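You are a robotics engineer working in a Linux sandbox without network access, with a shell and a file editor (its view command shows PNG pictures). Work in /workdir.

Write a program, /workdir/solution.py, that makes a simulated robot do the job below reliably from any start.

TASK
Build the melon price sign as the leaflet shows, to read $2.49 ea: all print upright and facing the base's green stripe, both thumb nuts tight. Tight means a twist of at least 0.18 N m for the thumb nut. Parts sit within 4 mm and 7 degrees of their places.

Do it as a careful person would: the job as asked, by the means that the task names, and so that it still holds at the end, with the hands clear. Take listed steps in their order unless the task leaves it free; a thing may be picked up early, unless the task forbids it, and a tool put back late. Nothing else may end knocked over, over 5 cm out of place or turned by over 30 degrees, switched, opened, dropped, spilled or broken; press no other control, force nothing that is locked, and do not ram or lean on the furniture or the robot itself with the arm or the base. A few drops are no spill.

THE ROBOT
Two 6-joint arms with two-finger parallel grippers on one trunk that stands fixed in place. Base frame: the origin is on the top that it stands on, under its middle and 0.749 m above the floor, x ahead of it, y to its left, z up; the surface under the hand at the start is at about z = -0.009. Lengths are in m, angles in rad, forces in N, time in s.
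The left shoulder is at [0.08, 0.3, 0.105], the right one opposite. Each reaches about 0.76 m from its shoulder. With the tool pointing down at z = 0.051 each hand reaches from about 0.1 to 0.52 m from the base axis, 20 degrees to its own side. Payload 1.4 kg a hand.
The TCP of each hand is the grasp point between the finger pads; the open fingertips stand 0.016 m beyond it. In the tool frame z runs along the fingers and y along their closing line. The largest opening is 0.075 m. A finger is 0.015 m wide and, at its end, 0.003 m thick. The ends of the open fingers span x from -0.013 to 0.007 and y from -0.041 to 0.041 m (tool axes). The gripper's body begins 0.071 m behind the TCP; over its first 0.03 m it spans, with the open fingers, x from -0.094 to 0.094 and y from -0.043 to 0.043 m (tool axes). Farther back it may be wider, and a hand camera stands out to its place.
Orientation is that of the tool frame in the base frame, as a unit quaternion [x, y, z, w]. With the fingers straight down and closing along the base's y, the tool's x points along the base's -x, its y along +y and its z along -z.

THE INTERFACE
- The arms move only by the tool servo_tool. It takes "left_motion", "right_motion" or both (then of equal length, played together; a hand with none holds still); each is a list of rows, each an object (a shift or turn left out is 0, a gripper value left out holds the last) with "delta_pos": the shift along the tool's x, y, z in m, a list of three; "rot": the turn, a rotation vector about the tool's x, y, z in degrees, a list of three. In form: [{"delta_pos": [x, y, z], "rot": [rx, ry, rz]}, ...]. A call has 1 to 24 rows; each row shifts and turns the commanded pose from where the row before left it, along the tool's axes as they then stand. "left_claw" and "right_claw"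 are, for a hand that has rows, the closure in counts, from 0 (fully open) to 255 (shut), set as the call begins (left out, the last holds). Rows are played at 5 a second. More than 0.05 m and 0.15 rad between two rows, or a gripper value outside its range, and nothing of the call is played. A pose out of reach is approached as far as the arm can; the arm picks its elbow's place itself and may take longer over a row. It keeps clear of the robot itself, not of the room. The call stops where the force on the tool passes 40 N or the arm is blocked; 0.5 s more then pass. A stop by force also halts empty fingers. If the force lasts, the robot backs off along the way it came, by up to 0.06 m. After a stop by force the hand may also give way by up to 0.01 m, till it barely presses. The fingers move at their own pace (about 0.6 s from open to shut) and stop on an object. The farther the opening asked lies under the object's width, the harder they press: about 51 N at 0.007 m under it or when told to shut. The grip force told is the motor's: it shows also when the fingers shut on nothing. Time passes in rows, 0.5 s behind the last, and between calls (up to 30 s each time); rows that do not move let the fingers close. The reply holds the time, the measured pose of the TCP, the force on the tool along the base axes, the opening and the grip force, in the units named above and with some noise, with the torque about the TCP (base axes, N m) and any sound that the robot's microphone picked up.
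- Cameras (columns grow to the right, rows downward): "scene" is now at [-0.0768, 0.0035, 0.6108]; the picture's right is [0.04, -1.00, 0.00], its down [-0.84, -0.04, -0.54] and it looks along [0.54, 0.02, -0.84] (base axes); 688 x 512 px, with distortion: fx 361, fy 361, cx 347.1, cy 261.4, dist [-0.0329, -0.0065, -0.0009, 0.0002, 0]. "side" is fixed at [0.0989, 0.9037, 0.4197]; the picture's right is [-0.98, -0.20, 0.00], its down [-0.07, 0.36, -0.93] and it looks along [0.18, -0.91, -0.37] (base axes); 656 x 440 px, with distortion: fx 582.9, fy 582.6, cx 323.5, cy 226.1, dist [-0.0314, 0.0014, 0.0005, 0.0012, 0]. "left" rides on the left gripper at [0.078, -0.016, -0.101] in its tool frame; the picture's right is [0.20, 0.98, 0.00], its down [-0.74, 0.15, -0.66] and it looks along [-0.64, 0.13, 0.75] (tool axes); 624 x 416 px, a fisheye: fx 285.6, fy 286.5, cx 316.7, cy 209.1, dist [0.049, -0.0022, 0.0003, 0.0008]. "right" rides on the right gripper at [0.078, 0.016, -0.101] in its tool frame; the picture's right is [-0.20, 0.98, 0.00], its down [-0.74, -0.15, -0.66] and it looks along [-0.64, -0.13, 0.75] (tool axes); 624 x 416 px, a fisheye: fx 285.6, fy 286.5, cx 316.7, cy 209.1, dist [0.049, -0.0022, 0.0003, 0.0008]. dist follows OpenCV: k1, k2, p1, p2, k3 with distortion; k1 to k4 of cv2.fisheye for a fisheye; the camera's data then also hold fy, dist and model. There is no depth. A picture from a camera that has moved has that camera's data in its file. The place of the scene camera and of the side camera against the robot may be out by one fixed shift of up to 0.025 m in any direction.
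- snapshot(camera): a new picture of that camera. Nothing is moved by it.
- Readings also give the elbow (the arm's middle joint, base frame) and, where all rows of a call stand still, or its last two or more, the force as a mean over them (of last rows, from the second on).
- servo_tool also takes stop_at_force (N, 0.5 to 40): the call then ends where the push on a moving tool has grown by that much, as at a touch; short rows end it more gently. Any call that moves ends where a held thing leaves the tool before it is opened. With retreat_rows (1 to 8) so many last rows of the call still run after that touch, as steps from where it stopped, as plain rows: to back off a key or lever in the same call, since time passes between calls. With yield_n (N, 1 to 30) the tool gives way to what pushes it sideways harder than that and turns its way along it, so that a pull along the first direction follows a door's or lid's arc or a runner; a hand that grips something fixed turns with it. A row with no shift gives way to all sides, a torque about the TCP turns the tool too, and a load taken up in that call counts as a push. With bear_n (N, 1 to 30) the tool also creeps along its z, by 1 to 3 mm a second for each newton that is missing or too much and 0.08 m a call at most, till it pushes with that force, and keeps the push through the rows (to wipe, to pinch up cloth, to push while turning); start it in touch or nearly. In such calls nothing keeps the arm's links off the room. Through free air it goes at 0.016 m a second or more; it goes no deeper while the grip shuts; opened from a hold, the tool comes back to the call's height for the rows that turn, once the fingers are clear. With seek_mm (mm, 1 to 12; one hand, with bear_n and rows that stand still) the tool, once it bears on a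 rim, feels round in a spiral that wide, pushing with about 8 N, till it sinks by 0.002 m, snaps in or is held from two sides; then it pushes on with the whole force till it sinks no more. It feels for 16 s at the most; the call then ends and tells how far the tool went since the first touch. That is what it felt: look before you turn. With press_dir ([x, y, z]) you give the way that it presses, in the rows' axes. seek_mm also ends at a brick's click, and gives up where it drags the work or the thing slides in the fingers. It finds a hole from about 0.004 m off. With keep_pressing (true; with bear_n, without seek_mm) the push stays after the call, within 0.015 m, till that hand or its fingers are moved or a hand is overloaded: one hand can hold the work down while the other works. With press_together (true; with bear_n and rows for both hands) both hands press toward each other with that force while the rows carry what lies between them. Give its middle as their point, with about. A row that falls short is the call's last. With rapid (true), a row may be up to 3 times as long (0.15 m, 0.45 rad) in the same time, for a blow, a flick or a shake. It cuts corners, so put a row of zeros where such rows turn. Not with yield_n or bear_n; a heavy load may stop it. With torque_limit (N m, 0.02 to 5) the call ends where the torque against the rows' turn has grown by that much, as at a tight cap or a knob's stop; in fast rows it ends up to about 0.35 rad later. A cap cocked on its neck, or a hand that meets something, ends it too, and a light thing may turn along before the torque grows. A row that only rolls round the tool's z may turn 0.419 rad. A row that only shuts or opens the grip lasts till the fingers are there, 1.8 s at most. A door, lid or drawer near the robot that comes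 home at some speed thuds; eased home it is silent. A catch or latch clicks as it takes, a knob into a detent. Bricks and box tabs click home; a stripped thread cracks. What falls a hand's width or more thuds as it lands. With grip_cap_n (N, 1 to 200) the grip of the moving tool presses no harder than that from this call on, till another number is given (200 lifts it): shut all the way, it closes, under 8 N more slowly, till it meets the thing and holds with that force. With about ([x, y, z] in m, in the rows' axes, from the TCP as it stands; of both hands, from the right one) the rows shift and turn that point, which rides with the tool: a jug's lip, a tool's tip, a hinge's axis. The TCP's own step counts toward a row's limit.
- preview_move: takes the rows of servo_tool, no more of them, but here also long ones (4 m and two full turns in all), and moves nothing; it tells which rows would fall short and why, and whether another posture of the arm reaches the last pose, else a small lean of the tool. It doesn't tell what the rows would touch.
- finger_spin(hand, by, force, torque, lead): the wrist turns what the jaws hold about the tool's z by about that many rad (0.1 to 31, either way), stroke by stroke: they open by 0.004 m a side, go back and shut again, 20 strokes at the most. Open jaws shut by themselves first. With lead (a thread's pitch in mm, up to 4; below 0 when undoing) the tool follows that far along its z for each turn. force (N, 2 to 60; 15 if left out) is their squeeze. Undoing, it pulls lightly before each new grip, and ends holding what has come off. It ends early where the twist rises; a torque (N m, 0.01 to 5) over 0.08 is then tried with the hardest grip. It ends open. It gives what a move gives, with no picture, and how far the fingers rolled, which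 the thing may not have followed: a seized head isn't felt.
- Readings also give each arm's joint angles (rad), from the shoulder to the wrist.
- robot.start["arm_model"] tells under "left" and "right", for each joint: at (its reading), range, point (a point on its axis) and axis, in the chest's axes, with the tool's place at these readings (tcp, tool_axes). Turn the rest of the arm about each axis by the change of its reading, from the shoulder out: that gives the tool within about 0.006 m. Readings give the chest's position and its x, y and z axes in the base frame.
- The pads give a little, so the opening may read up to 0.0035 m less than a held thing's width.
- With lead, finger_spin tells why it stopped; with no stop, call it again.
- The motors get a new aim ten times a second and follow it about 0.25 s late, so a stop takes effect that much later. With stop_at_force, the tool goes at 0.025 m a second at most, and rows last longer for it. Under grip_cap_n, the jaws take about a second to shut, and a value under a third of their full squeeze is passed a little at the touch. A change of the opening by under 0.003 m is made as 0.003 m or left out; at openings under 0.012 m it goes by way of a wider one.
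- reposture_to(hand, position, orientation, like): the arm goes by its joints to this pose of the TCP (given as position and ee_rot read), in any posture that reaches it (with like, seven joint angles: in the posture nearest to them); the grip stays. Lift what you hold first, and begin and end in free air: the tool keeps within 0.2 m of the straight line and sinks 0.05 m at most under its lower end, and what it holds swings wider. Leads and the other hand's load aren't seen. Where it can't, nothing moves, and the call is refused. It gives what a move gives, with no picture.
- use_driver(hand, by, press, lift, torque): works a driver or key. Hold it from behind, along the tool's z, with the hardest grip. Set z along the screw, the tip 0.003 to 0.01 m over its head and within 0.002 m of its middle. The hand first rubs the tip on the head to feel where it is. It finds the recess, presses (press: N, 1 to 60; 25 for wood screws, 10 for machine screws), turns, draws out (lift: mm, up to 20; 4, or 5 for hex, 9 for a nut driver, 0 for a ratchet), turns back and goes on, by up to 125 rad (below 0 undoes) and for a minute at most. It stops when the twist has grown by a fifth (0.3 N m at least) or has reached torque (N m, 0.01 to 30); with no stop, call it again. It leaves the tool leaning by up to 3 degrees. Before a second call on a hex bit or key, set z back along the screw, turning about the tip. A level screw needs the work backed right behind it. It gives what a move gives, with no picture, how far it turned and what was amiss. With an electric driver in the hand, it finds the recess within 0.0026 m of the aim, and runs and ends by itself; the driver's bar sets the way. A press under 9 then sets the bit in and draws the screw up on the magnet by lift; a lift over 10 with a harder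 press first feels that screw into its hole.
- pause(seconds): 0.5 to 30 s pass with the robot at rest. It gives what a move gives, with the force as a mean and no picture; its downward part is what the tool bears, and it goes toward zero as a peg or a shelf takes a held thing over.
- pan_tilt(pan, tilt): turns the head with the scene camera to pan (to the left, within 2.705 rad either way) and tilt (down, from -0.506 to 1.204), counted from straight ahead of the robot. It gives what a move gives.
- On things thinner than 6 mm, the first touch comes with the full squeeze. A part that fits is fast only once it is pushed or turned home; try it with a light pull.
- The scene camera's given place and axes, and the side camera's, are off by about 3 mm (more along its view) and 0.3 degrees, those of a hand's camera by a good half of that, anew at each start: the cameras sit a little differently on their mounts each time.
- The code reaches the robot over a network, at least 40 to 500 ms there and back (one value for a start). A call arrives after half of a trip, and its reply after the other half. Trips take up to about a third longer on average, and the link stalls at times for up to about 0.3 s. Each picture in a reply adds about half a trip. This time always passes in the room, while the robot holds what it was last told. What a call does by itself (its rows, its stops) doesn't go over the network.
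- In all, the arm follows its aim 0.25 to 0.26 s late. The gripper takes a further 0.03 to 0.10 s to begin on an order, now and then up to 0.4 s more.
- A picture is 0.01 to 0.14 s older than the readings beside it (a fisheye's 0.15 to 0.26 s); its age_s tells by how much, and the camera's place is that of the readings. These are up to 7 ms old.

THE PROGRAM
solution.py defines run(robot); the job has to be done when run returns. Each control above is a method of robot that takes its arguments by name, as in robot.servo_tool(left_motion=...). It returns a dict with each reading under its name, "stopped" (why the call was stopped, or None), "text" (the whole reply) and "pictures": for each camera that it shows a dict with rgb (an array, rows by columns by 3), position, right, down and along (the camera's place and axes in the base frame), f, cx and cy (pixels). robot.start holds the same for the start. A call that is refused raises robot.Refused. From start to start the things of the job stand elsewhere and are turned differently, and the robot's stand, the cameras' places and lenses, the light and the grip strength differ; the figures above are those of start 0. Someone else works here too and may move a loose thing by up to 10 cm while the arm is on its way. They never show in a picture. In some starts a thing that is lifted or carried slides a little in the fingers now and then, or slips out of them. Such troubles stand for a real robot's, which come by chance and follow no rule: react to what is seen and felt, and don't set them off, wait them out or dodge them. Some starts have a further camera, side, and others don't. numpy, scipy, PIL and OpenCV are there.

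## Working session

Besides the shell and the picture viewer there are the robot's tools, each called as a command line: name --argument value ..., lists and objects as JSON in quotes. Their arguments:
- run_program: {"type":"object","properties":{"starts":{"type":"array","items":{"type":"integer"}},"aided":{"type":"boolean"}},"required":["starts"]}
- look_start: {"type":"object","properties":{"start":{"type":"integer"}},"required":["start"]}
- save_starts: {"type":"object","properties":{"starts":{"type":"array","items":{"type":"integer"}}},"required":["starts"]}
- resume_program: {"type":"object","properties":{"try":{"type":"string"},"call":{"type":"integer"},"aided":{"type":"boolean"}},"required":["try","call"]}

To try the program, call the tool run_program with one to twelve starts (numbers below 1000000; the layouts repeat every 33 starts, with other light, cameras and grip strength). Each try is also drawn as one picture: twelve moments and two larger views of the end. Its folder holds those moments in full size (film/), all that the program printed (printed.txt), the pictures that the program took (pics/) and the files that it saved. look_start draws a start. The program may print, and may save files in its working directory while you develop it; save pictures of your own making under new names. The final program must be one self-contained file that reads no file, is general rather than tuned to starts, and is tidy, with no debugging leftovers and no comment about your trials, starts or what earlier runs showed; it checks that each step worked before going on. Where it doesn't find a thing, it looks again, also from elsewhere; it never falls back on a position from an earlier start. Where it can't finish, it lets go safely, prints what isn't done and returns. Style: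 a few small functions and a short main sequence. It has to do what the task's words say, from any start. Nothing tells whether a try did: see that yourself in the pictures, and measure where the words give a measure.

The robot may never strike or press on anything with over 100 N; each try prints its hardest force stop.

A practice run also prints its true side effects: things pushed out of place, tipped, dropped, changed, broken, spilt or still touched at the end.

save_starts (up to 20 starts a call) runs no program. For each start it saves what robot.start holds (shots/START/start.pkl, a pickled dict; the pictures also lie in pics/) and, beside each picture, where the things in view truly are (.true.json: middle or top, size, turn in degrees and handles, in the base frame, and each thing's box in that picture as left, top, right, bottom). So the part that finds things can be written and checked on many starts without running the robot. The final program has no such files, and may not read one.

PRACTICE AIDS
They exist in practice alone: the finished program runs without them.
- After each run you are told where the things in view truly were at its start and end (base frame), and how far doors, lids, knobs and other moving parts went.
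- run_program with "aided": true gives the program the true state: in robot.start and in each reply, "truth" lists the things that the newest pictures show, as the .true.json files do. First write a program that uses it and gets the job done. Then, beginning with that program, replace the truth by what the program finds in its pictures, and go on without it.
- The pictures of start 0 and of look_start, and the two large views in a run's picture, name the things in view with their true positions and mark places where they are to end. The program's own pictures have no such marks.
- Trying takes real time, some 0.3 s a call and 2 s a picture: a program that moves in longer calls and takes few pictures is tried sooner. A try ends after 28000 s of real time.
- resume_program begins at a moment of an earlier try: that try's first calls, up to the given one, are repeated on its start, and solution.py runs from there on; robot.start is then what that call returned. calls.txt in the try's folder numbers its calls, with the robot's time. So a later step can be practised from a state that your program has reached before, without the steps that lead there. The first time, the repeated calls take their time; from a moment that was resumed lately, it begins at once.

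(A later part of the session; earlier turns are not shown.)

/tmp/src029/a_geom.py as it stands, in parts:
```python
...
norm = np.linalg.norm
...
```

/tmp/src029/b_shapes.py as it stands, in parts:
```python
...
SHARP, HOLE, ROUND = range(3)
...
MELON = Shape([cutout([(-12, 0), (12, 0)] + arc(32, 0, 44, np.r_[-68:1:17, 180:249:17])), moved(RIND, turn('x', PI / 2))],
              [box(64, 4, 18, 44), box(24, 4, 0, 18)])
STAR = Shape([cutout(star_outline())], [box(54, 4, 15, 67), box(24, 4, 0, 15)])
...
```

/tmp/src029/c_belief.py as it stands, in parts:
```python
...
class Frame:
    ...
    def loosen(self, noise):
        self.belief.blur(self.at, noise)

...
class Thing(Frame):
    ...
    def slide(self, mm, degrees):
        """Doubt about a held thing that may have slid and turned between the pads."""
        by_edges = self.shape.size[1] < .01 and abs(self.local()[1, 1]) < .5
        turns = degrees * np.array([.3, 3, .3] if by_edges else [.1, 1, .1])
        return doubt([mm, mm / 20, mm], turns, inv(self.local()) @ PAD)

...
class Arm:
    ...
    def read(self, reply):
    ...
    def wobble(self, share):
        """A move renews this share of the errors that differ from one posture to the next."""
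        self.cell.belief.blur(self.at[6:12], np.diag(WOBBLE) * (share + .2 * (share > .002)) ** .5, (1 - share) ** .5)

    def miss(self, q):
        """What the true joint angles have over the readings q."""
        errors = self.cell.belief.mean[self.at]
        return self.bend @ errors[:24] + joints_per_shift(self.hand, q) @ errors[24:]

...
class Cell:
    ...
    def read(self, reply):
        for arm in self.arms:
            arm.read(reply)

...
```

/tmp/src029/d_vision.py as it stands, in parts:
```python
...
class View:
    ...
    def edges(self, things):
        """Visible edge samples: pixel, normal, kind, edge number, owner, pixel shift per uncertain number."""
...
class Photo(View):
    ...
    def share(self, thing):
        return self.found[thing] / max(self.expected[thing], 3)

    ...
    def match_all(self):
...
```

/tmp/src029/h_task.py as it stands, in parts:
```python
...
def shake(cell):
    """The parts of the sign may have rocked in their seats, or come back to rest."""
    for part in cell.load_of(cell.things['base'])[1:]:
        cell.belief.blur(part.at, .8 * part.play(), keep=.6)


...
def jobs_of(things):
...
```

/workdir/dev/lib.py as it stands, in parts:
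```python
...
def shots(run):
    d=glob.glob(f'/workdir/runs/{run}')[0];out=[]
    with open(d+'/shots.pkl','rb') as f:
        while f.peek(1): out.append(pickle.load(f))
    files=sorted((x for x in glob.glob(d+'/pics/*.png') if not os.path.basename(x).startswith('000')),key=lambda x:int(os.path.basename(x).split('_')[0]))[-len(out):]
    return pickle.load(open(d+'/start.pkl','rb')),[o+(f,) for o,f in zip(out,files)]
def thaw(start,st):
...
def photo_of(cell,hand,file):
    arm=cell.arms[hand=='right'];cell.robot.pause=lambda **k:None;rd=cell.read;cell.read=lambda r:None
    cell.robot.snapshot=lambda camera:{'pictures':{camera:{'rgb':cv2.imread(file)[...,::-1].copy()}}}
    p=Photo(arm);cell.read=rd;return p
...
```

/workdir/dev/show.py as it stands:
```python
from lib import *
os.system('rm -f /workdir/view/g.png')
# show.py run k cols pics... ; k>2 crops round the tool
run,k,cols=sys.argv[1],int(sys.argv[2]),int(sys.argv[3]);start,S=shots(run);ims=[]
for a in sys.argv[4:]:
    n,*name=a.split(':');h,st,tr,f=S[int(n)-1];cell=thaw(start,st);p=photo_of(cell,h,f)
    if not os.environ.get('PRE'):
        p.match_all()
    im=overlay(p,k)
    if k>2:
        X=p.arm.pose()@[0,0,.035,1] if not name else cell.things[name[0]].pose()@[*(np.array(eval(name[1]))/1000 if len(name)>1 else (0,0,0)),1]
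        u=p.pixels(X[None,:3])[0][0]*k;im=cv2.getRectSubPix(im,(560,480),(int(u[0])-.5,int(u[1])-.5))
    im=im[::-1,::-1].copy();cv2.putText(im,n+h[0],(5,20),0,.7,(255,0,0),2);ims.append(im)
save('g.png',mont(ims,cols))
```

```bash
cd /workdir && cat src/f_plan.py; cat dev/m4.py; cat dev/hooks.py | head -150
```

```text
# ---------------------------------------------------------------- choosing grasps

RETREATS = np.array([[side, 0, -back, *lean, 0] for back in (.025, .045, .07, .1) for side in (0, -.035, .035)
                     for lean in ((0, 0), (0, .2), (0, -.2), (0, .4), (0, -.4), (.25, 0), (-.25, 0))])
WAYS_OUT = np.array([[PAD @ twist(share * retreat) @ inv(PAD) for share in (.2, .5, .75, 1)] for retreat in RETREATS])
STANDOFF = shift(z=-.04)
LIFT = .035
SPARE = .018
GRIP_SPOTS = {
    TILE: [(0, 54, 0), (-7, 55, .4), (7, 55, .4), (0, 34, 1), (0, 17, 1)],
    POST: [(0, 125, .2), (0, 95, 0), (0, 60, .2), (0, 25, 1)],
    STRIP: [(x, z, .5 * (x == 0) + (z - 8) / 4) for x in (-45, 0, 45) for z in (8, 11, 15)] + [(-85, 12, 2), (85, 12, 2)],
    PANEL: [(x, z, .5 * (x == 0) + (z > 26)) for x in (-45, 0, 45) for z in (26, 37)],
    BAR: [(0, 9, 0), (-50, 9, .8), (50, 9, .8), (-85, 9, 3), (85, 9, 3), (-50, 3, 2), (50, 3, 2)],
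    NUT: [(0, 11, 0), (0, 13, .2)],
    MELON: [(0, 28, 0), (0, 35, .3), (0, 20, .3), (-20, 34, 1), (20, 34, 1), (0, 12, 1)],
    STAR: [(0, 40, 0), (-15, 40, .7), (15, 40, .7), (0, 52, .3), (0, 24, .3), (0, 13, 1)]}
EDGE_SPOTS = {TILE: [(0, 20), (0, 48)], STRIP: [(-30, 9), (30, 9)], PANEL: [(-30, 23.5), (30, 23.5)], BAR: [(0, 6)],
              MELON: [(0, 42)], STAR: [(0, 39.5)], POST: [], NUT: []}
LEANS = PAD @ turn('x', np.array([0, .2, -.2, .4, -.4, .6, -.6])) @ inv(PAD)


def pinches_of(shape):
    """Where the pads may meet on the part, as (frame with y along the closing line, gripped width, cost)."""
    faces = [(np.eye(4), shape.size[1])]
    faces += [(turn('z', PI / 2), shape.size[0])] * (shape is POST)
    faces += [(turn('z', a), shape.size[0]) for a in np.radians(range(20, 180, 20))] * (shape is NUT)
    edges, span = (turn('x', PI / 2), shape.size[2]) if shape.size[0] > .1 else (turn('z', PI / 2), shape.size[0])
    by_faces = [(shift(x * MM, 0, z * MM) @ face, width, cost) for x, z, cost in GRIP_SPOTS[shape] for face, width in faces]
    return by_faces + [(shift(x * MM, y, z * MM) @ edges, span, 4 + 300 * abs(y))
                       for x, z in EDGE_SPOTS[shape] for y in (-.006, 0, .006)]


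def grasps_of(shape):
    """Tool poses in the part's frame, with the gripped width and a cost for each."""
    found = [(pinch @ turn('z', flip) @ turn('y', tilt) @ DOWN @ inv(PAD), width, cost)
             for pinch, width, cost in pinches_of(shape) for flip in (0, PI)
             for tilt in np.radians(np.r_[-45:46:5, 52.5:100:7.5, -52.5:-100:-7.5, 120:241:20])]
    poses, widths, costs = map(np.array, zip(*found))
    body = np.vstack([balls for link, balls in arm_balls('left', 0)[:-4] if link == 6])
    outside = np.abs(apply(poses, body[:, :3])[:, :, None] - shape.boxes[:, :3]) - shape.boxes[:, 3:]
    fits = (norm(np.maximum(outside, 0), axis=-1).min(-1) - body[:, 3]).min(-1) > .004
    return poses[fits], widths[fits], costs[fits]


def strain(room, stages):
    """Cost of each grasp from joint limits and clearance over stages (tool poses, openings); inf if it can't be."""
    joints = [room.arm.joints(tools) for tools, _ in stages]
    spare = np.min([room.arm.slack(q) for q in joints], 0)
    cost = np.where(spare > .025, (np.maximum(.2 - spare, 0) / .1) ** 2, np.inf)
    cost += (np.maximum(np.abs(joints[0][:, 4]) - .8, 0) / .4) ** 2 + (np.maximum(.8 - joints[0][:, 2], 0) / .3) ** 2
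    gap = np.full(len(cost), .008)
    for q, (_, openings) in zip(joints, stages):
        for opening in np.unique(openings):
            some = np.isfinite(cost) & (openings == opening) & (gap > .001)
            gap[some] = np.minimum(gap[some], room.clearance(q[some], opening))
    return np.where(gap > .001, cost + ((.008 - gap) / .004) ** 2, np.inf)


def handling_cost(arm, part, way, poses, widths):
    """Cost of each grasp for taking the part along a way of poses, the last of which is a wish only."""
    room, tools = Room(arm, [part], postures=[]), way[0] @ poses
    stages = [(T @ poses, widths) for T in way[:-1]] + [(tools @ T, widths + SPARE) for T in shift(z=[0, -.012])]
    wishes = [(way[-1] @ poses, widths), (tools @ STANDOFF, widths + SPARE)]
    return strain(room, stages) + np.minimum(strain(room, wishes), 6) / 2 + np.arccos(np.clip(-tools[:, 2, 2], -1, 1)) ** 2


def way_out(arm, tool):
    """Stops, in the frame of a tool pose, on a free straight line to where the hand is well clear of everything."""
    q = arm.joints(tool @ WAYS_OUT)
    gap = Room(arm).clearance(q.reshape(-1, 6), arm.opening).reshape(len(q), -1)
    worth = np.minimum(gap[:, -1], .025) + 4 * np.minimum(gap.min(1), .006) + np.minimum(arm.slack(q).min(1), .03)
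    return WAYS_OUT[np.argmax(worth - np.abs(RETREATS) @ [.1, 0, .04, .02, .005, 0])]


def above(arm, T, low, high):
    """The tool pose T raised as far as the arm can within the limits."""
    tools = shift(z=np.linspace(high, low, 8)) @ T
    q = arm.joints(tools[:-1])
    return tools[np.argmax(np.r_[(arm.slack(q) > .02) & (Room(arm).clearance(q, arm.opening) > .002), True])]


def meeting_places(cell):
    """Poses between the arms at which a part might change hands."""
    places = shift(*cell.random.uniform([.24, -.08, .2], [.4, .08, .38], (700, 3)).T)
    places[:, :3, :3] = Rotation.random(700, random_state=1).as_matrix()
    return places


def hand_over_costs(arms, poses, widths, places):
    """Cost of a hand-over between each left and each right grasp, and the joint slack of each at each place."""
    hands, spare = [], []
    for arm, tools, width in zip(arms, poses, widths):
        balls = np.array([np.vstack([b for link, b in arm_balls(arm.hand, w + .004) if link == 6]) for w in width])
        hands.append((apply(tools, balls[..., :3]), balls[0, :, 3] + .25 * np.maximum(-balls[0, :, 2], 0)))
        q = arm.joints(places @ tools[:, None])
        spare.append(np.minimum(arm.slack(q), np.minimum(1.4 - np.abs(q[..., 4]), q[..., 2] - .5)))
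    gap = np.array([ball_gaps(*hands[1], centres, hands[0][1]).min(1) for centres in hands[0][0]])
    chances = (spare[0] > .2).astype(float) @ (spare[1] > .2).T
    cost = 7 + (np.maximum(.02 - gap, 0) / .007) ** 2 + 10 / (chances + 1)
    return np.where((gap > .005) & (chances > 3), cost, np.inf), spare


def pick_costs(job, poses, widths):
    """Cost of each grasp for each arm to pick the part up; for a part far off it chooses a job.lean of the hand."""
    part = job.part
    way_up = shift(z=np.array([.003, .022 if part.shape is POST else .015, LIFT])) @ part.pose()
    options = []
    for lean in LEANS[:1 if isinstance(part.parent, Thing) else None]:
        costs = np.array([handling_cost(arm, part, way_up, poses @ lean, widths) for arm in part.cell.arms])
        options.append((np.sort(costs, None)[3] + 10 * abs(lean[1, 2]), lean, costs))
    _, job.lean, costs = min(options, key=first)
    for arm, failed in job.picks[1:]:
        costs[part.cell.arms.index(arm)] += 3 * (norm(poses - failed, axis=(1, 2)) < .4)
    return costs


def plan(cell, job):
    """The cheapest chain of (arm, grasp, width) from where the part is to its seat; it also chooses job.turn and job.tip."""
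    part, (poses, widths, costs) = job.part, grasps_of(job.part.shape)
    if part.parent in cell.arms:
        poses, widths, costs = np.r_[poses, [inv(part.local())]], np.r_[widths, part.parent.opening], np.r_[costs, 0]
        begin = np.full((2, len(poses)), np.inf)
        begin[cell.arms.index(part.parent), -1] = 0
    else:
        begin = pick_costs(job, poses, widths) + costs
    finish = [[handling_cost(arm, part, job.way(*manner), poses, widths) + job.reluctance(arm, poses, *manner)
               for manner in job.manners] for arm in cell.arms]
    manners, finish = np.argmin(finish, 1), np.min(finish, 1) + costs
    cost, chain = (begin + finish).min(), [np.unravel_index(np.argmin(begin + finish), begin.shape)]
    for allowance in (7, 18, 20, 24, 30) * (part.shape is not NUT):
        if cost > begin.min() + finish.min() + allowance:
            cost, chain = min((cost, chain), chain_of_hands(cell, (poses, widths, costs), begin, finish, job.chain))
    if part.shape in (NUT, BAR) and cost > begin.min() + finish.min() + 25 * (1 + job.relays):
        side, k = np.unravel_index(np.argmin(begin), begin.shape)
        return [(cell.arms[side], poses[k], widths[k]), cell.table]
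    if not np.isfinite(cost):
        raise Setback(f'no grasp for the {part.name}')
    (job.turn, job.tip), job.chain, job.cost = job.manners[manners[chain[-1]]], [k for _, k in chain[1:]], cost
    return [(cell.arms[side], poses[k], widths[k]) for side, k in chain]


def chain_of_hands(cell, grasps, begin, finish, favourites):
    """Shortest way over hand-overs among some of the grasps; returns its cost and a list of (side, grasp number)."""
    poses, widths, costs = grasps
    chosen = [np.unique([*np.argsort(begin[side])[:60], *np.argsort(finish[side])[:60], *favourites,
                         *np.argsort((1 + costs) * cell.random.random(len(poses)))[:90]]) for side in (0, 1)]
    across = hand_over_costs(cell.arms, [poses[k] for k in chosen], [widths[k] for k in chosen], meeting_places(cell))[0]
    nodes = [(side, k) for side in (0, 1) for k in chosen[side]]
    steps, n = np.full((len(nodes),) * 2, np.inf), len(across)
    steps[:n, n:], steps[n:, :n] = across + costs[chosen[1]] / 2, across.T + costs[chosen[0]] / 2
    last = to_go = np.array([finish[node] for node in nodes])
    for _ in range(3):
        to_go = np.minimum(to_go, (steps + to_go).min(1))
    chain = [np.argmin([begin[node] for node in nodes] + to_go)]
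    while to_go[chain[-1]] < last[chain[-1]]:
        chain.append(np.argmin(steps[chain[-1]] + to_go))
    return begin[nodes[chain[0]]] + to_go[chain[0]], [nodes[i] for i in chain]


def viewpoints(arm, focus, postures=None, distances=(.14, .4)):
    """Readings at which the arm is well clear and its camera has the point in view."""
    random, count = arm.cell.random, 9000
    cameras = np.tile(np.eye(4), (count, 1, 1))
    cameras[:, :3, :3] = Rotation.from_quat(random.normal(size=(count, 4))).as_matrix()
    aside = turn('y', random.uniform(-.6, .6, count)) @ turn('x', random.uniform(-.5, -.1, count))
    q = arm.joints(shift(*focus) @ cameras @ shift(z=-random.uniform(*distances, count)) @ aside @ inv(arm.camera.local()))
    q = q[(arm.slack(q) > .08) & (np.abs(q[:, 4]) < 1.2) & (q[:, 2] > .5) & (links(arm.hand, q)[-1][:, 2, 3] > .06)]
    return q[Room(arm, postures=postures).clearance(q, .075) > .025]


def doubt_after(arm, q, other_q, things, wanted):
    """Variance left in the wanted combinations of numbers after a picture of things, with the arms at these readings."""
    here, arm.q, arm.other().q = (arm.q, arm.other().q), q, other_q
    *_, numbers, _, H = View(arm).edges(things)
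    arm.q, arm.other().q = here
    cov = 9 * arm.cell.belief.cov + 1e-7 * np.eye(H.shape[1])
    information = inv(cov) + H.T / (.2 + .06 * np.bincount(numbers)[numbers]) @ H
    return np.trace(wanted @ np.linalg.solve(information, wanted.T))


def take_view(arm, things, focus, wanted, postures):
    """Moves the empty hand to where its camera tells most about the wanted numbers, clear of the other arm's postures."""
    choices = viewpoints(arm, focus, postures)
    eyes = (arm.frames(choices)[-1] @ arm.camera.local())[:, :3, 3] - focus
    eyes /= norm(eyes, axis=1)[:, None]
    edge_on = (np.abs(eyes @ things[0].pose()[:3, 1]) < .35) & (things[0].shape not in (POST, NUT))
    choices = choices[(eyes[:, 2] > .3) & (~edge_on | (np.sum(~edge_on & (eyes[:, 2] > .3)) < 3))][:60]
    open_to(arm, .075)
    return any(reach(arm, q) for q in sorted(choices, key=lambda q: doubt_after(arm, q, postures[0], things, wanted))[:4])


def point_sway(frame, point):
    """How a point of the room that rides on the frame shifts with the uncertain numbers."""
    return (adjoint(shift(*-point)) @ frame.sway())[:3]
def run(robot):
    np.set_printoptions(precision=3)
    cell = resume(robot, '026_start128', 289); arm = cell.arms[1]
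    def tell(): print(cell.last['right_joint angles'], arm.q, joints_for('right', arm.aim), cell.last['right_contact_force'])
    tell()
    for d in (-.05, -.05, -.05, -.05, .05, .05, .05, .05):
        q = joints_for('right', arm.aim); q[3] += d
        T = links('right', q)[-1]; step, arm.aim = untwist(inv(arm.aim) @ T), T
        r = cell.robot.servo_tool(right_motion=[{'delta_pos': step[:3].tolist(), 'rot': np.degrees(step[3:]).tolist()}, STILL]); cell.read(r); tell(); print([l[:150] for l in r['text'].split('\n') if 'reach' in l or 'allow' in l])


# ---- development hooks
import pickle, time
np.set_printoptions(precision=1, suppress=True, linewidth=200)
LOG = open('log.txt', 'w'); CELL = []; NPIC = [0]; TRUTH = {}
def note(*a):
    print('%4.0f' % (CELL[0].last['time'] if CELL else 0), *[('%.2f' % x if isinstance(x, float) else x) for x in a], file=LOG, flush=True)
_read = Cell.read
def read_(self, reply):
    self.last = reply; CELL[:] = [self]; _read(self, reply)
Cell.read = read_
def freeze(cell):
    names = {id(a): a.hand for a in cell.arms}; names.update({id(t): n for n, t in cell.things.items()}); names[id(cell.table)] = 'table'
    shapes = {id(v): k for k, v in globals().items() if isinstance(v, Shape)}
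    return dict(v=1, mean=cell.belief.mean.copy(), cov=cell.belief.cov.astype(np.float64), time=cell.last['time'], calls=cell.robot.calls,
        things=[(n, shapes[id(t.shape)], names[id(t.parent)], t.rest, t.at) for n, t in cell.things.items()],
        arms=[{k: getattr(a, k) for k in ('q', 'lash', 'bias', 'aim', 'bend', 'opening', 'wood') if hasattr(a, k)} | dict(mount=a.camera.rest) for a in cell.arms])
class Spy:
    def __init__(s, robot): s.r, s.start, s.Refused, s.calls = robot, robot.start, robot.Refused, 0
    def __getattr__(s, name):
        def call(**kw):
            r = getattr(s.r, name)(**kw); s.calls += 1
            if r.get('stopped'): note('STOP', r['stopped'])
            for l in r.get('text', '').split('\n'):
                if l.strip() and 'joints allow' not in l and not l.startswith(('time', 'left_', 'right_', 'chest', 'head ', 'taken', 'stops so far')): note(l[:200])
            if name == 'snapshot':
                NPIC[0] += 1
                for t in r.get('truth', []): TRUTH[t['name']] = t
                with open('shots.pkl', 'ab') as f: pickle.dump((kw['camera'], freeze(CELL[0]), r.get('truth')), f)
            return r
        return call
_look = look
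def look(arm, *a, **k):
    before = arm.pose(); t = time.process_time(); p = _look(arm, *a, **k)
    note('  pic', NPIC[0], arm.hand[0], untwist(inv(before) @ arm.pose())[:3] * 1000, ' '.join('%s:%d/%d' % (x.name.replace(' ', '')[-7:], p.found[x], p.expected[x]) for x in p.expected if p.expected[x] > 4 and (p.share(x) < .5 or x.parent in arm.cell.arms or x.name == 'base')))
    return p
_plan = plan
def plan(cell, job):
    t = time.process_time(); c = _plan(cell, job)
    note('PLAN', job.part.name, 'call', cell.robot.calls, [(a.hand, (G @ PAD)[[0, 2], 3].round(3).tolist(), round(np.degrees(np.arctan2(G[2, 0], -G[2, 2])))) for a, G, w in c[:1 if c[-1] is cell.table else 9]] + [('T', 0, '')] * (c[-1] is cell.table), time.process_time() - t)
    return c
def from_truth(cell):
    by = collections.defaultdict(list)
    for t in cell.robot.start['truth']: by[t['name']].append(shift(*t['centre'][:2]) @ turn('z', np.radians(t['yaw'])))
    flat = doubt([6, 6, 0], [0, 0, 1.5])
    add = lambda n, s, T: Thing(cell, n, s, cell.table, T, flat)
    add('base', BASE, by['sign base'][0]); add('cross bar', BAR, by['cross bar'][0])
    for i in (1, 2): add(f'nut {i}', NUT, by['thumb nut'][i - 1])
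    h = add('tile holder', TILE_HOLDER, by['dollar tile'][0] @ shift(.027, .035))
    for i, n in enumerate('9 $ 7 2. 5 ea 4 3.'.split()):
        Thing(cell, 'tile ' + n, TILE, h, shift((i % 4 - 1.5) * .054, *((-.035, .006) if i < 4 else (.035, .038))), doubt(.3, .5))
    h = add('post holder', POST_HOLDER, by['star topper'][0] @ shift(-.028))
    for n, s, x, z in (('post 1', POST, -.102, .005), ('post 2', POST, -.042, .005), ('star topper', STAR, .028, .015), ('melon topper', MELON, .11, .015)):
        Thing(cell, n, s, h, shift(x, 0, z), doubt(.4, .3))
    h = add('panel holder', PANEL_HOLDER, by['name panel'][0] @ shift(0, -.025))
    Thing(cell, 'name panel', PANEL, h, shift(0, .025, .004), doubt(.4, .3))
    S = by['origin strip'][0]
    if norm((inv(h.local()) @ S)[:2, 3] - [0, -.025]) < .006: Thing(cell, 'origin strip', STRIP, h, shift(0, -.025, .008), doubt(.4, .3))
    else: add('origin strip', STRIP, S)
def begin(robot):
    st = {k: v for k, v in robot.start.items()}; pickle.dump(st, open('start.pkl', 'wb'))
    cell = Cell(Spy(robot)); cell.read(robot.start); return cell
def resume(robot, run, pic):
    """Goes on from the belief saved with a picture of an earlier try."""
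    f = open(f'/workdir/runs/{run}/shots.pkl', 'rb')
    for _ in range(pic): _, st, _ = pickle.load(f)
    now = robot.start; spy = Spy(robot); spy.start = pickle.load(open(f'/workdir/runs/{run}/start.pkl', 'rb')); pickle.dump(spy.start, open('start.pkl', 'wb'))
    cell = Cell(spy); by = {a.hand: a for a in cell.arms}; by['table'] = cell.table; spy.calls = st['calls']
    for n, s, p, rest, at in st['things']: by[n] = Thing(cell, n, globals()[s], None, rest, doubt(0, 0)); by[n].at = at
    for n, s, p, rest, at in st['things']: by[n].parent = by[p]
    for a, d in zip(cell.arms, st['arms']): a.__dict__.update(d); a.camera.rest = d['mount']
    cell.belief.mean, cell.belief.cov = st['mean'], st['cov']; cell.read(robot.pause(seconds=.5))
    return cell
```

```bash
cd /workdir/dev && ls ../runs | tail -14 && python show.py 029_start146 3 2 "529:melon topper" "533:melon topper" "545:melon topper" "532:melon topper" && cd .. && ./lk 029_start146 "PLAN melon" "SETBACK" ntopper | head -70
```

```text
028_start143
028_start144
029_start145
029_start146
029_start147
029_start148
029_start149
029_start150
029_start152
029_start153
029_start154
029_start158
029_start159
029_start160
3093 PLAN melon topper call 1944 [('right', [0.02, 0.034], 25), ('left', [0.0, 0.012], 180), ('right', [0.0, 0.042], -35)] 8.20
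510r 511r 512r 513r 3133 GRIP 3.20
514r 23/23 3138 PLAN melon topper call 1970 [('right', [0.02, 0.033], 25), ('left', [0.0, 0.012], 180), ('right', [0.0, 0.042], -3
515r 22/23 516l 27/33 517l 25/33 518l 27/35 519l 25/35 3178 GRIP 3.20
520l 14/17 3182 PLAN melon topper call 1996 [('left', [-0.001, 0.014], 178), ('right', [0.0, 0.042], -35)] 2.67
521l 14/16 522r 28/35 523r 28/35 524r 28/36 525r 29/36 3224 GRIP 62.30
526r 35/42 3229 PLAN melon topper call 2026 [('right', [-0.0, 0.042], -36)] 0.41
527r 33/42 3240 .. [-0.8 1. 20.2] [-0.8 0.8 20.4] [0.7, -1.1, 1.2]
528r 34/41 3253 moved melon topper [11.4 39.4 11.2 39.8] [-0.2 -3.7 -0.2 -111.6 3.1 -11.4]
529l 33/39 3253 .. [-1.2 -2.1 19.9] [-1.2 -2.9 20.1] [0.7, -0.6, 1.4]
530r 32/38 531l 30/36 3262 .. [1.5 3.1 8.6] [1. 3.4 13.5] [-0.4, 0.6, 0.9]
3262 STEP -1.00
532r 28/37 533l 26/36 3270 .. [2.4 2.1 2.1] [1.9 2.3 7.1] [-0.5, 0.2, 0.1]
534r 29/37 535l 27/36 3276 .. [2.8 0.1 3.8] [2.2 0. 9.1] [0.4, -0.5, 1.2]
1.00 536r 27/37 537l 25/36 3282 .. [2.2 1.3 0.7] [1.6 1.4 5.9] [0.1, -1.1, 1.6]
-1.00 538r 27/37 539l 25/36 3288 .. [3.7 0.7 0.1] [3.1 0.7 5.4] [0.7, -1.6, 1.7]
-3.00 540r 28/37 541l 25/36 3294 .. [3.8 1. -0. ] [3.2 1.1 5.3] [-0.4, -1.7, 1.6]
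-5.00 542r 29/37 543l 24/35 3300 .. [4. 1.1 -0.1] [3.4 1.3 5.3] [-1.3, -0.8, 4.3]
544r 31/37 545l 26/36 3308 .. [2.7 -0.5 3.5] [2.1 -0.4 8.6] [-0.2, 0.8, 0.6]
1.00 546r 29/37 547l 26/36 3314 .. [2.7 0.3 1.9] [2.1 0.2 7.2] [0.1, -1.0, 1.3]
-1.00 548r 27/37 549l 24/36 3320 .. [3.2 -0. -0.1] [2.7 0. 5.1] [-1.4, 1.2, 1.2]
-3.00 550r 28/37 551l 25/35 3325 .. [3.3 -0.4 -0. ] [2.7 -0.4 5.3] [-0.7, 0.6, 3.2]
-5.00 552r 29/37 553l 25/35 3331 .. [3.5 -0.1 0. ] [2.9 -0.1 5.3] [-1.9, -0.6, 3.8]
554r 29/37 555l 26/36 3337 .. [3.1 -0.3 1.2] [2.5 -0.4 6.3] [-0.7, -1.6, 0.5]
-0.84 556r 28/37 557l 25/36 3343 .. [2.7 -0.7 1. ] [2.2 -0.6 6.2] [-0.1, -0.1, 2.0]
-2.84 558r 27/37 559l 24/36 3349 .. [3.2 -0. 0.1] [2.6 -0. 5.3] [-1.1, 0.7, 0.8]
-4.84 560r 27/37 561l 24/36 3355 .. [3.2 0.1 0. ] [2.6 0.1 5.3] [0.3, 1.0, 3.3]
-6.84 562r 29/37 563l 25/36 3360 .. [3.3 0.1 -0. ] [2.7 0.1 5.4] [-1.6, 2.3, 4.3]
564r 30/37 565l 25/36 3366 .. [2.7 -0.3 2.5] [2.1 -0.6 7.7] [1.0, -1.7, 0.4]
0.48 566r 31/37 567l 25/36 3372 .. [3.3 0.2 3.2] [2.7 0.2 8.4] [0.5, -0.2, 2.8]
-1.52 568r 27/37 569l 25/36 3378 .. [2.4 1.3 0.6] [1.9 1.3 5.8] [0.4, 0.7, 2.2]
-3.52 570r 29/37 571l 25/36 3384 .. [2.1 0.6 -0. ] [1.6 0.5 5.1] [-0.6, -1.1, 3.6]
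-5.52 572r 29/37 573l 25/36 3390 .. [2.4 -0.2 -0. ] [1.9 -0.1 5.2] [-1.4, -0.5, 4.7]
3390 SETBACK the melon topper does not go in
```

View /workdir/view/g.png

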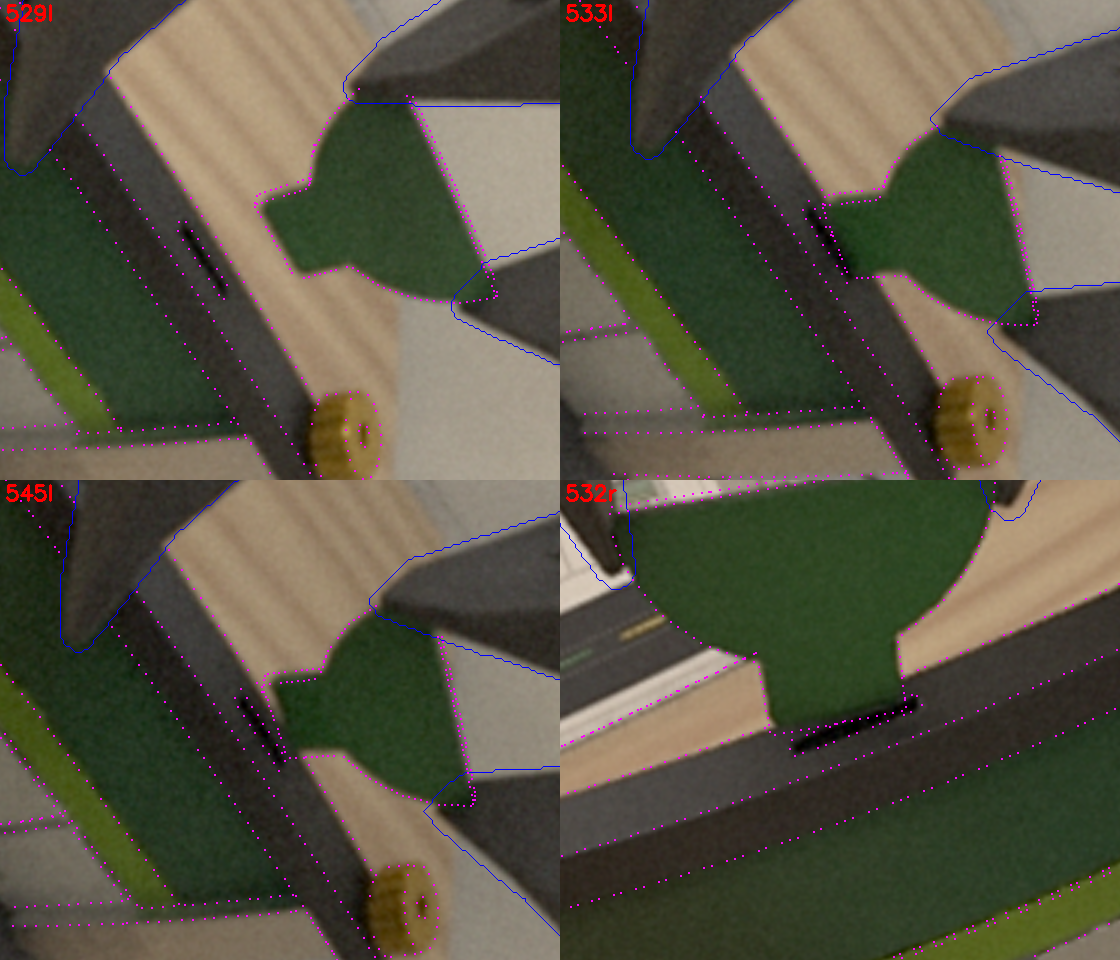

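```bash
cd /workdir/dev && cat lib.py && cat show.py | head -50 && cat /tmp/nh2.py 2>/dev/null || cat nh2.py; sed -n 1,80p ../src/g_find.py
```

```text
import os; os.environ['OMP_NUM_THREADS']='1'; os.environ['OPENBLAS_NUM_THREADS']='1'
import sys,glob,pickle,json,time; sys.path.insert(0,'/workdir/dev')
from mont import load,truth,mont,save,crop
for _f in sorted(glob.glob('/workdir/src/*.py')): exec(compile(open(_f).read(),_f,'exec'))
np.set_printoptions(precision=2,suppress=True,linewidth=170)
cv2.setNumThreads(1)
def note(*a): pass
class Fake:
    class Refused(Exception): pass
    def __init__(s,n): s.start=load(n) if isinstance(n,int) else n
def shots(run):
    d=glob.glob(f'/workdir/runs/{run}')[0];out=[]
    with open(d+'/shots.pkl','rb') as f:
        while f.peek(1): out.append(pickle.load(f))
    files=sorted((x for x in glob.glob(d+'/pics/*.png') if not os.path.basename(x).startswith('000')),key=lambda x:int(os.path.basename(x).split('_')[0]))[-len(out):]
    return pickle.load(open(d+'/start.pkl','rb')),[o+(f,) for o,f in zip(out,files)]
def thaw(start,st):
    n0=len(Cell(Fake(start)).belief.mean)
    if (len(st['mean'])-n0)%6==0 and not st.get('v'):
        ins=[36,75];st=dict(st,mean=np.insert(st['mean'],np.repeat(ins,3),0),cov=np.insert(np.insert(st['cov'],np.repeat(ins,3),0,0),np.repeat(ins,3),0,1),things=[t[:4]+(t[4]+6,) for t in st['things']]);Arm.wood=np.array([.2,-.3,4.8])
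    cell=Cell(Fake(start));by={a.hand:a for a in cell.arms};by['table']=cell.table
    for n,s,p,rest,at in st['things']: by[n]=Thing(cell,n,globals()[s],None,rest,doubt(0,0));by[n].at=at
    for n,s,p,rest,at in st['things']: by[n].parent=by[p]
    for a,d in zip(cell.arms,st['arms']): a.__dict__.update(d);a.camera.rest=d['mount']
    cell.belief.mean,cell.belief.cov=st['mean'].copy(),st['cov'].astype(float)
    return cell
def photo_of(cell,hand,file):
    arm=cell.arms[hand=='right'];cell.robot.pause=lambda **k:None;rd=cell.read;cell.read=lambda r:None
    cell.robot.snapshot=lambda camera:{'pictures':{camera:{'rgb':cv2.imread(file)[...,::-1].copy()}}}
    p=Photo(arm);cell.read=rd;return p
def overlay(p,k=2,mask=True):
    im=(255*(p.rgb/255.)**.7).astype(np.uint8)
    im=cv2.resize(im,None,fx=k,fy=k,interpolation=cv2.INTER_CUBIC)
    if mask: cv2.drawContours(im,[c*k for c in cv2.findContours(1-np.max([c[0] for c in p.covers],0),1,1)[0]],-1,(0,0,255))
    if p.cell.things:
        for u in p.edges(list(p.cell.things.values()))[0]:
            x,y=((u+.5)*k-.5).round().astype(int);im[y:y+2,x:x+2]=(255,0,255)
    return im
def survey_of(run):
    """A fresh cell with the survey pictures of a run."""
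    start,S=shots(run);cell=Cell(Fake(start));P=[]
    for k,(h,st,tr,f) in enumerate(S[:16]):
        for a,d in zip(cell.arms,st['arms']): a.__dict__.update(d)
        P.append(photo_of(cell,h,f))
        if k<2: rd=cell.read;cell.read=lambda r:None;calibrate_camera(P.pop().arm);cell.read=rd
    return cell,P,S
from lib import *
os.system('rm -f /workdir/view/g.png')
# show.py run k cols pics... ; k>2 crops round the tool
run,k,cols=sys.argv[1],int(sys.argv[2]),int(sys.argv[3]);start,S=shots(run);ims=[]
for a in sys.argv[4:]:
    n,*name=a.split(':');h,st,tr,f=S[int(n)-1];cell=thaw(start,st);p=photo_of(cell,h,f)
    if not os.environ.get('PRE'):
        p.match_all()
    im=overlay(p,k)
    if k>2:
        X=p.arm.pose()@[0,0,.035,1] if not name else cell.things[name[0]].pose()@[*(np.array(eval(name[1]))/1000 if len(name)>1 else (0,0,0)),1]
        u=p.pixels(X[None,:3])[0][0]*k;im=cv2.getRectSubPix(im,(560,480),(int(u[0])-.5,int(u[1])-.5))
    im=im[::-1,::-1].copy();cv2.putText(im,n+h[0],(5,20),0,.7,(255,0,0),2);ims.append(im)
save('g.png',mont(ims,cols))
from lib import *
D=pickle.load(open('/tmp/nh.pkl','rb')); ims=[]
for run,k,n,h,st,f,name in D:
    if n!=2: continue
    cell=thaw(pickle.load(open(f'/workdir/runs/{run}/start.pkl','rb')),st); p=photo_of(cell,h,f); nut=cell.things[name]
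    (a,c),(b,s)=tally(p,nut)
    eye=apply(inv(nut.pose()),p.eye)[0]-[0,0,.015]; el=np.degrees(np.arcsin(eye[2]/norm(eye)))
    u=p.pixels(nut.middle()[None])[0][0]*3; im=cv2.getRectSubPix(overlay(p,3,False),(190,160),(int(u[0])-.5,int(u[1])-.5))[::-1,::-1].copy()
    cv2.putText(im,'%s %d e%d %d/%d'%(run[-3:],k,el,c,s),(2,12),0,.45,(255,0,0),1); ims.append((el,im))
save('g.png',mont([i for _,i in sorted(ims,key=first)][:50],10))


# ---------------------------------------------------------------- finding things by colour
# A tint is the middle and the spread of (red/green, blue/green, brightness), as logarithms against the table's wood.

WOOD = (0, 0, 0), (.07, .09, 1)
DARK = (-.13, .21, -.65), (.05, .07, .4)
GREY = (-.15, .2, -.12), (.06, .08, .3)
PALE = (-.1, .14, 0), (.05, .05, .5)
WHITE = (-.13, .19, .55), (.06, .07, .25)
PAPER = (-.12, .17, 0), (.07, .07, 3)
GOLD = (.1, -.8, -.3), (.14, .3, 1)
LIME = (-.33, -.75, -.6), (.12, .35, 1)
GREEN = (-.55, -.1, -1), (.17, .15, 1)
RED = (.85, .14, -.6), (.25, .2, 1)
TINTS = {BASE: [DARK], BAR: [DARK], TILE_HOLDER: [GREY, PALE], POST_HOLDER: [GREY, PALE],
         PANEL_HOLDER: [GREY, GREEN], TILE: [WHITE, PALE], POST: [WHITE, PALE], STRIP: [LIME], PANEL: [GREEN],
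         NUT: [GOLD], STAR: [GOLD], MELON: [RED, GREEN], LEAFLET: [PAPER]}
PITCH = .0025
GRID = np.moveaxis(np.mgrid[-.15:.95:PITCH, -.95:.85:PITCH, :1], 0, -1)[:, :, 0]
AWAY = shift(z=-50)
FLAT = turn('x', -PI / 2)
RESTS = {STRIP: [np.eye(4), FLAT], POST: FLAT @ turn('z', np.arange(4) * PI / 2),
         BAR: turn('x', np.arange(4) * PI / 2), NUT: turn('x', np.arange(3) * PI / 2)}


def log_colours(rgb):
    red, green, blue = np.moveaxis(np.log(rgb + 6.), -1, 0)
    return np.stack([red - green, blue - green, (red + green + blue) / 3], -1)


def likeness(colours, tints):
    return np.max([np.exp(-.5 * (((colours - middle) / spread) ** 2).sum(-1)) for middle, spread in tints], 0)


def limeness(colours):
    return np.minimum(colours @ [-1, -.4, 0], colours @ [.7, -2, 0])


def sample(image, pixels):
    return cv2.remap(image.astype(np.float32), pixels.astype(np.float32), None, cv2.INTER_LINEAR)


def measure_wood(arm, photos):
    """Notes the colour that the table has for this arm's camera."""
    colours = []
    for photo in photos:
        with photo:
            pixels, seen = photo.pixels(GRID[100:260:4, 180:540:4])
        colours += [sample(photo.rgb, pixels)[seen]] * (photo.arm is arm)
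    arm.wood = np.median(log_colours(np.vstack(colours)), 0)


def chart(photos, tints, height, ignored=(), unknown=0.):
    """A map of the level at this height over the table: how much it has the tints; the ignored things count as unknown."""
    total, weights = .02 * unknown, .02
    for photo in photos:
        with photo:
            points, camera = apply(photo.cell.table.pose() @ shift(z=height), GRID), photo.arm.camera.pose()
            (pixels, seen), free = photo.pixels(points), np.ones(photo.rgb.shape[:2], np.uint8)
            for thing in ignored:
                corners = photo.project(apply(inv(camera) @ thing.pose(), thing.shape.points))
                cv2.fillConvexPoly(free, cv2.convexHull(corners.round().astype(np.int32)), 0)
        rays = points - camera[:3, 3]
        weight = seen * sample(cv2.erode(free, None), pixels) * (rays[..., 2] / norm(rays, axis=-1)) ** 4
        total += weight * sample(likeness(log_colours(cv2.blur(photo.rgb, (3, 3))) - photo.arm.wood, tints), pixels)
        weights += weight
    return (total / weights).astype(np.float32)


def patches(level, width, depth):
    """The places where a patch of this size stands out most on a chart, as (score, pose)."""
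    reach = int(np.hypot(width, depth) / 2 / PITCH) + 6
    cells = np.moveaxis(np.mgrid[-reach:reach + 1, -reach:reach + 1], 0, -1) * PITCH
    yaws, scores = np.arange(0, PI, .01 / max(width, depth, .06)), []
    for yaw in yaws:
        u, v = np.moveaxis(np.abs(cells @ turn('z', yaw)[:2, :2]) - [width / 2, depth / 2], -1, 0)
        zones = (u < 0) & (v < 0), (np.abs(u - .007) < .006) & (v < 0), (np.abs(v - .007) < .006) & (u < 0)
        scores.append(cv2.filter2D(level, -1, sum(k * zone / zone.sum() for k, zone in zip((1, -.5, -.5), zones))))
    best, yaws = np.max(scores, 0), yaws[np.argmax(scores, 0)]
```

```bash
cd /workdir/dev && cat > sil.py <<'E'
from lib import *
import re
# replay topper seating with full or silhouette-only edges, without the slot guide
def replay(start,S,a,b,name,mode):
    sh=MELON if 'melon' in name else STAR; keep=sh.edges.copy()
    if mode: sh.edges[sh.edges[:,12]==SHARP,12]=ROUND
    cell=thaw(start,S[a-1][1]); job=[j for j in jobs_of(cell.things) if j.part.name==name][0]; out=[]; sh_=[]
    for n in range(a,b+1):
        h,st,tr,f=S[n-1]
        for arm,d in zip(cell.arms,st['arms']):
            step=norm(d['q']-arm.q); arm.__dict__.update(d); arm.wobble(min(1,step/.5))
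        if h==job.part.parent.hand: job.part.loosen(job.part.slide(.2,.3)); shake(cell)
        p=photo_of(cell,h,f).match_all(); sh_.append(p.share(job.part))
        out.append(job.miss()*1000)
    sh.edges[:]=keep
    return np.array(out),np.mean(sh_)
for run in sorted(glob.glob('/workdir/runs/'+sys.argv[1])):
    run=os.path.basename(run)
    try: start,S=shots(run)
    except Exception: continue
    for name in ('melon topper','star topper'):
        held=[]
        for n,(h,st,tr,f) in enumerate(S,1):
            t=[t for t in st['things'] if t[0]==name]
            if t and t[0][2] in('left','right'):
                cell=thaw(start,st)
                job=[j for j in jobs_of(cell.things) if j.part.name==name][0]
                if norm(job.miss()[:2])<.012 and job.miss()[2]<.03: held.append(n)
        if not held: continue
        b=held[-1]; a=b
        while a-1 in held and b-a<70: a-=1
        s=''
        for mode in (0,1):
            o,sh=replay(start,S,a,b,name,mode); inside=o[o[:,2]<-3]
            s+='  share %.2f y %s'%(sh,inside[[0,-1],1].round(1) if len(inside) else None)
        print(run,name[:5],a,b,s,flush=True)
E
(timeout 560 python sil.py "028*" > /tmp/s28.txt 2>&1 &) ; timeout 560 python sil.py "029*" > /tmp/s29.txt 2>&1; cat /tmp/s28.txt /tmp/s29.txt
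```

```text
028_start133 star  455 479   share 0.84 y [0.6 0.2]  share 0.84 y [0.4 0.4]
028_start134 melon 470 526   share 0.73 y [0.3 0.3]  share 0.72 y [0.3 0.3]
028_start134 star  438 462   share 0.77 y [0.7 0.3]  share 0.80 y [-0.   0.2]
028_start135 melon 479 505   share 0.75 y [2. 1.]  share 0.77 y [ 0.1 -0. ]
028_start135 star  525 557   share 0.42 y [-0.2 -0.9]  share 0.42 y [-0.3 -9.7]
028_start136 melon 517 541   share 0.71 y [ 0.2 -0.4]  share 0.72 y [-0.2 -0.5]
028_start136 star  561 589   share 0.68 y [0.2 0. ]  share 0.60 y [0.2 0.1]
028_start137 melon 435 457   share 0.70 y [ 0.4 -0. ]  share 0.74 y [ 0.3 -0.1]
028_start137 star  465 489   share 0.81 y [ 0.2 -0.1]  share 0.82 y [0.4 0. ]
028_start138 melon 547 571   share 0.53 y [-0.2 -0. ]  share 0.54 y [-0.2 -0.2]
028_start138 star  505 527   share 0.81 y [-0.9 -0.3]  share 0.81 y [-1.1 -0.6]
028_start139 melon 590 612   share 0.88 y [-0.4  0.1]  share 0.87 y [-0.6 -0.1]
028_start139 star  556 582   share 0.88 y [-0.4 -0.2]  share 0.85 y [-0.9 -0.4]
028_start140 melon 511 531   share 0.79 y [0.1 0.4]  share 0.82 y [0.1 0.3]
028_start140 star  464 490   share 0.87 y [0.6 0.6]  share 0.87 y [0.7 0.7]
028_start141 melon 464 488   share 0.79 y [0.3 0.3]  share 0.79 y [0.2 0.2]
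028_start141 star  594 620   share 0.93 y [0.  0.3]  share 0.92 y [-0.2  0.1]
028_start142 melon 426 450   share 0.91 y [ 0.2 -0.3]  share 0.92 y [ 0.2 -0.2]
028_start142 star  470 492   share 0.90 y [-1.  -0.2]  share 0.90 y [-0.6 -0.3]
028_start143 melon 550 572   share 0.90 y [0.1 0.1]  share 0.90 y [0.  0.4]
028_start143 star  506 530   share 0.91 y [ 0.2 -0.1]  share 0.92 y [-0.3 -0.7]
029_start145 melon 567 589   share 0.89 y [-0.1 -0.3]  share 0.88 y [-0.1 -0.4]
029_start145 star  597 619   share 0.82 y [0.3 0.3]  share 0.79 y [0.2 0.2]
029_start146 melon 771 835   share 0.74 y [1.9 0.2]  share 0.76 y [-0.1 -1.1]
029_start146 star  868 888   share 0.91 y [ 0.  -0.9]  share 0.94 y [-0.1 -1. ]
029_start148 melon 505 535   share 0.75 y [0.4 0.4]  share 0.74 y [0.1 0.3]
029_start148 star  424 484   share 0.80 y [-0.2 -1.1]  share 0.83 y [1.2 0.8]
029_start149 melon 499 523   share 0.83 y [-0.1 -0. ]  share 0.81 y [-0.4 -0.1]
029_start149 star  531 555   share 0.77 y [-0.4 -0.5]  share 0.83 y [ 0.2 -0.4]
029_start150 melon 511 537   share 0.75 y [-0.  -0.3]  share 0.72 y [-0.1 -0.3]
029_start150 star  551 571   share 0.91 y [-0.4 -0.2]  share 0.88 y [-0.5 -0.3]
029_start152 melon 477 501   share 0.85 y [-0.2 -0.2]  share 0.84 y [-0.2 -0.2]
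029_start152 star  509 531   share 0.87 y [0.4 0.9]  share 0.88 y [0.8 1.1]
029_start153 melon 471 489   share 0.90 y [0.  0.5]  share 0.90 y [0.  0.4]
029_start153 star  439 463   share 0.85 y [-1.  -0.2]  share 0.85 y [-0.   0.2]
029_start154 melon 521 553   share 0.75 y [-1.1 -0.9]  share 0.79 y [0.9 0.5]
029_start154 star  489 513   share 0.86 y [-0.1 -0.1]  share 0.86 y [0.2 0.2]
029_start159 melon 529 553   share 0.80 y [ 1.2 -0.7]  share 0.80 y [ 0.4 -0.7]
029_start159 star  485 509   share 0.90 y [0.3 0.3]  share 0.90 y [-0.1  0. ]
029_start160 melon 521 545   share 0.85 y [1.  0.3]  share 0.88 y [1.  0.2]
```

```bash
cd /workdir/dev && cat > sil2.py <<'E'
import sys; sys.argv=['','none']
exec(open('sil.py').read())
start,S=shots('029_start146')
for a,b in ((527,573),):
  for mode in (0,1):
    o,sh=replay(start,S,a,b,'melon topper',mode); print(mode,sh); print(o[::2].T)
E
python sil2.py; python show.py 028_start135 3 2 "540:star topper" "541:star topper" "556:star topper" "557:star topper"
```

```text
0 0.7474810689258536
[[-0.89 -1.16  1.31  2.16  2.48  1.92  3.44  3.52  3.68  2.44  2.37  2.92  2.92  3.17  2.75  2.42  2.91  2.87  2.94  2.37  2.99  2.12  1.82  2.09]
 [ 1.23 -2.44  3.32  2.2   0.06  1.35  0.68  1.05  1.18 -0.45  0.23 -0.   -0.42 -0.09 -0.42 -0.69 -0.05  0.02  0.04 -0.53  0.15  1.28  0.48 -0.2 ]
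 [20.36 20.02 11.07  4.61  6.44  3.33  2.74  2.63  2.61  6.06  4.55  2.53  2.62  2.65  3.75  3.59  2.65  2.66  2.66  5.06  5.79  3.21  2.54  2.59]]
1 0.7529605002294744
[[-1.06 -1.12  1.14  2.02  2.14  1.7   3.25  3.29  3.36  2.19  2.14  2.71  2.64  2.84  2.49  2.19  2.67  2.64  2.72  2.13  2.69  1.86  1.59  1.82]
 [-3.15 -2.85  2.24  0.5  -2.13 -0.84 -1.51 -1.05 -0.97 -2.95 -1.4  -2.09 -2.64 -2.53 -2.11 -2.3  -2.05 -2.22 -2.3  -2.69 -2.19 -1.08 -2.02 -2.68]
 [19.93 19.92 10.96  4.4   6.34  3.14  2.53  2.47  2.35  5.93  4.32  2.28  2.37  2.44  3.43  3.24  2.38  2.41  2.45  4.8   5.6   3.    2.36  2.35]]
```

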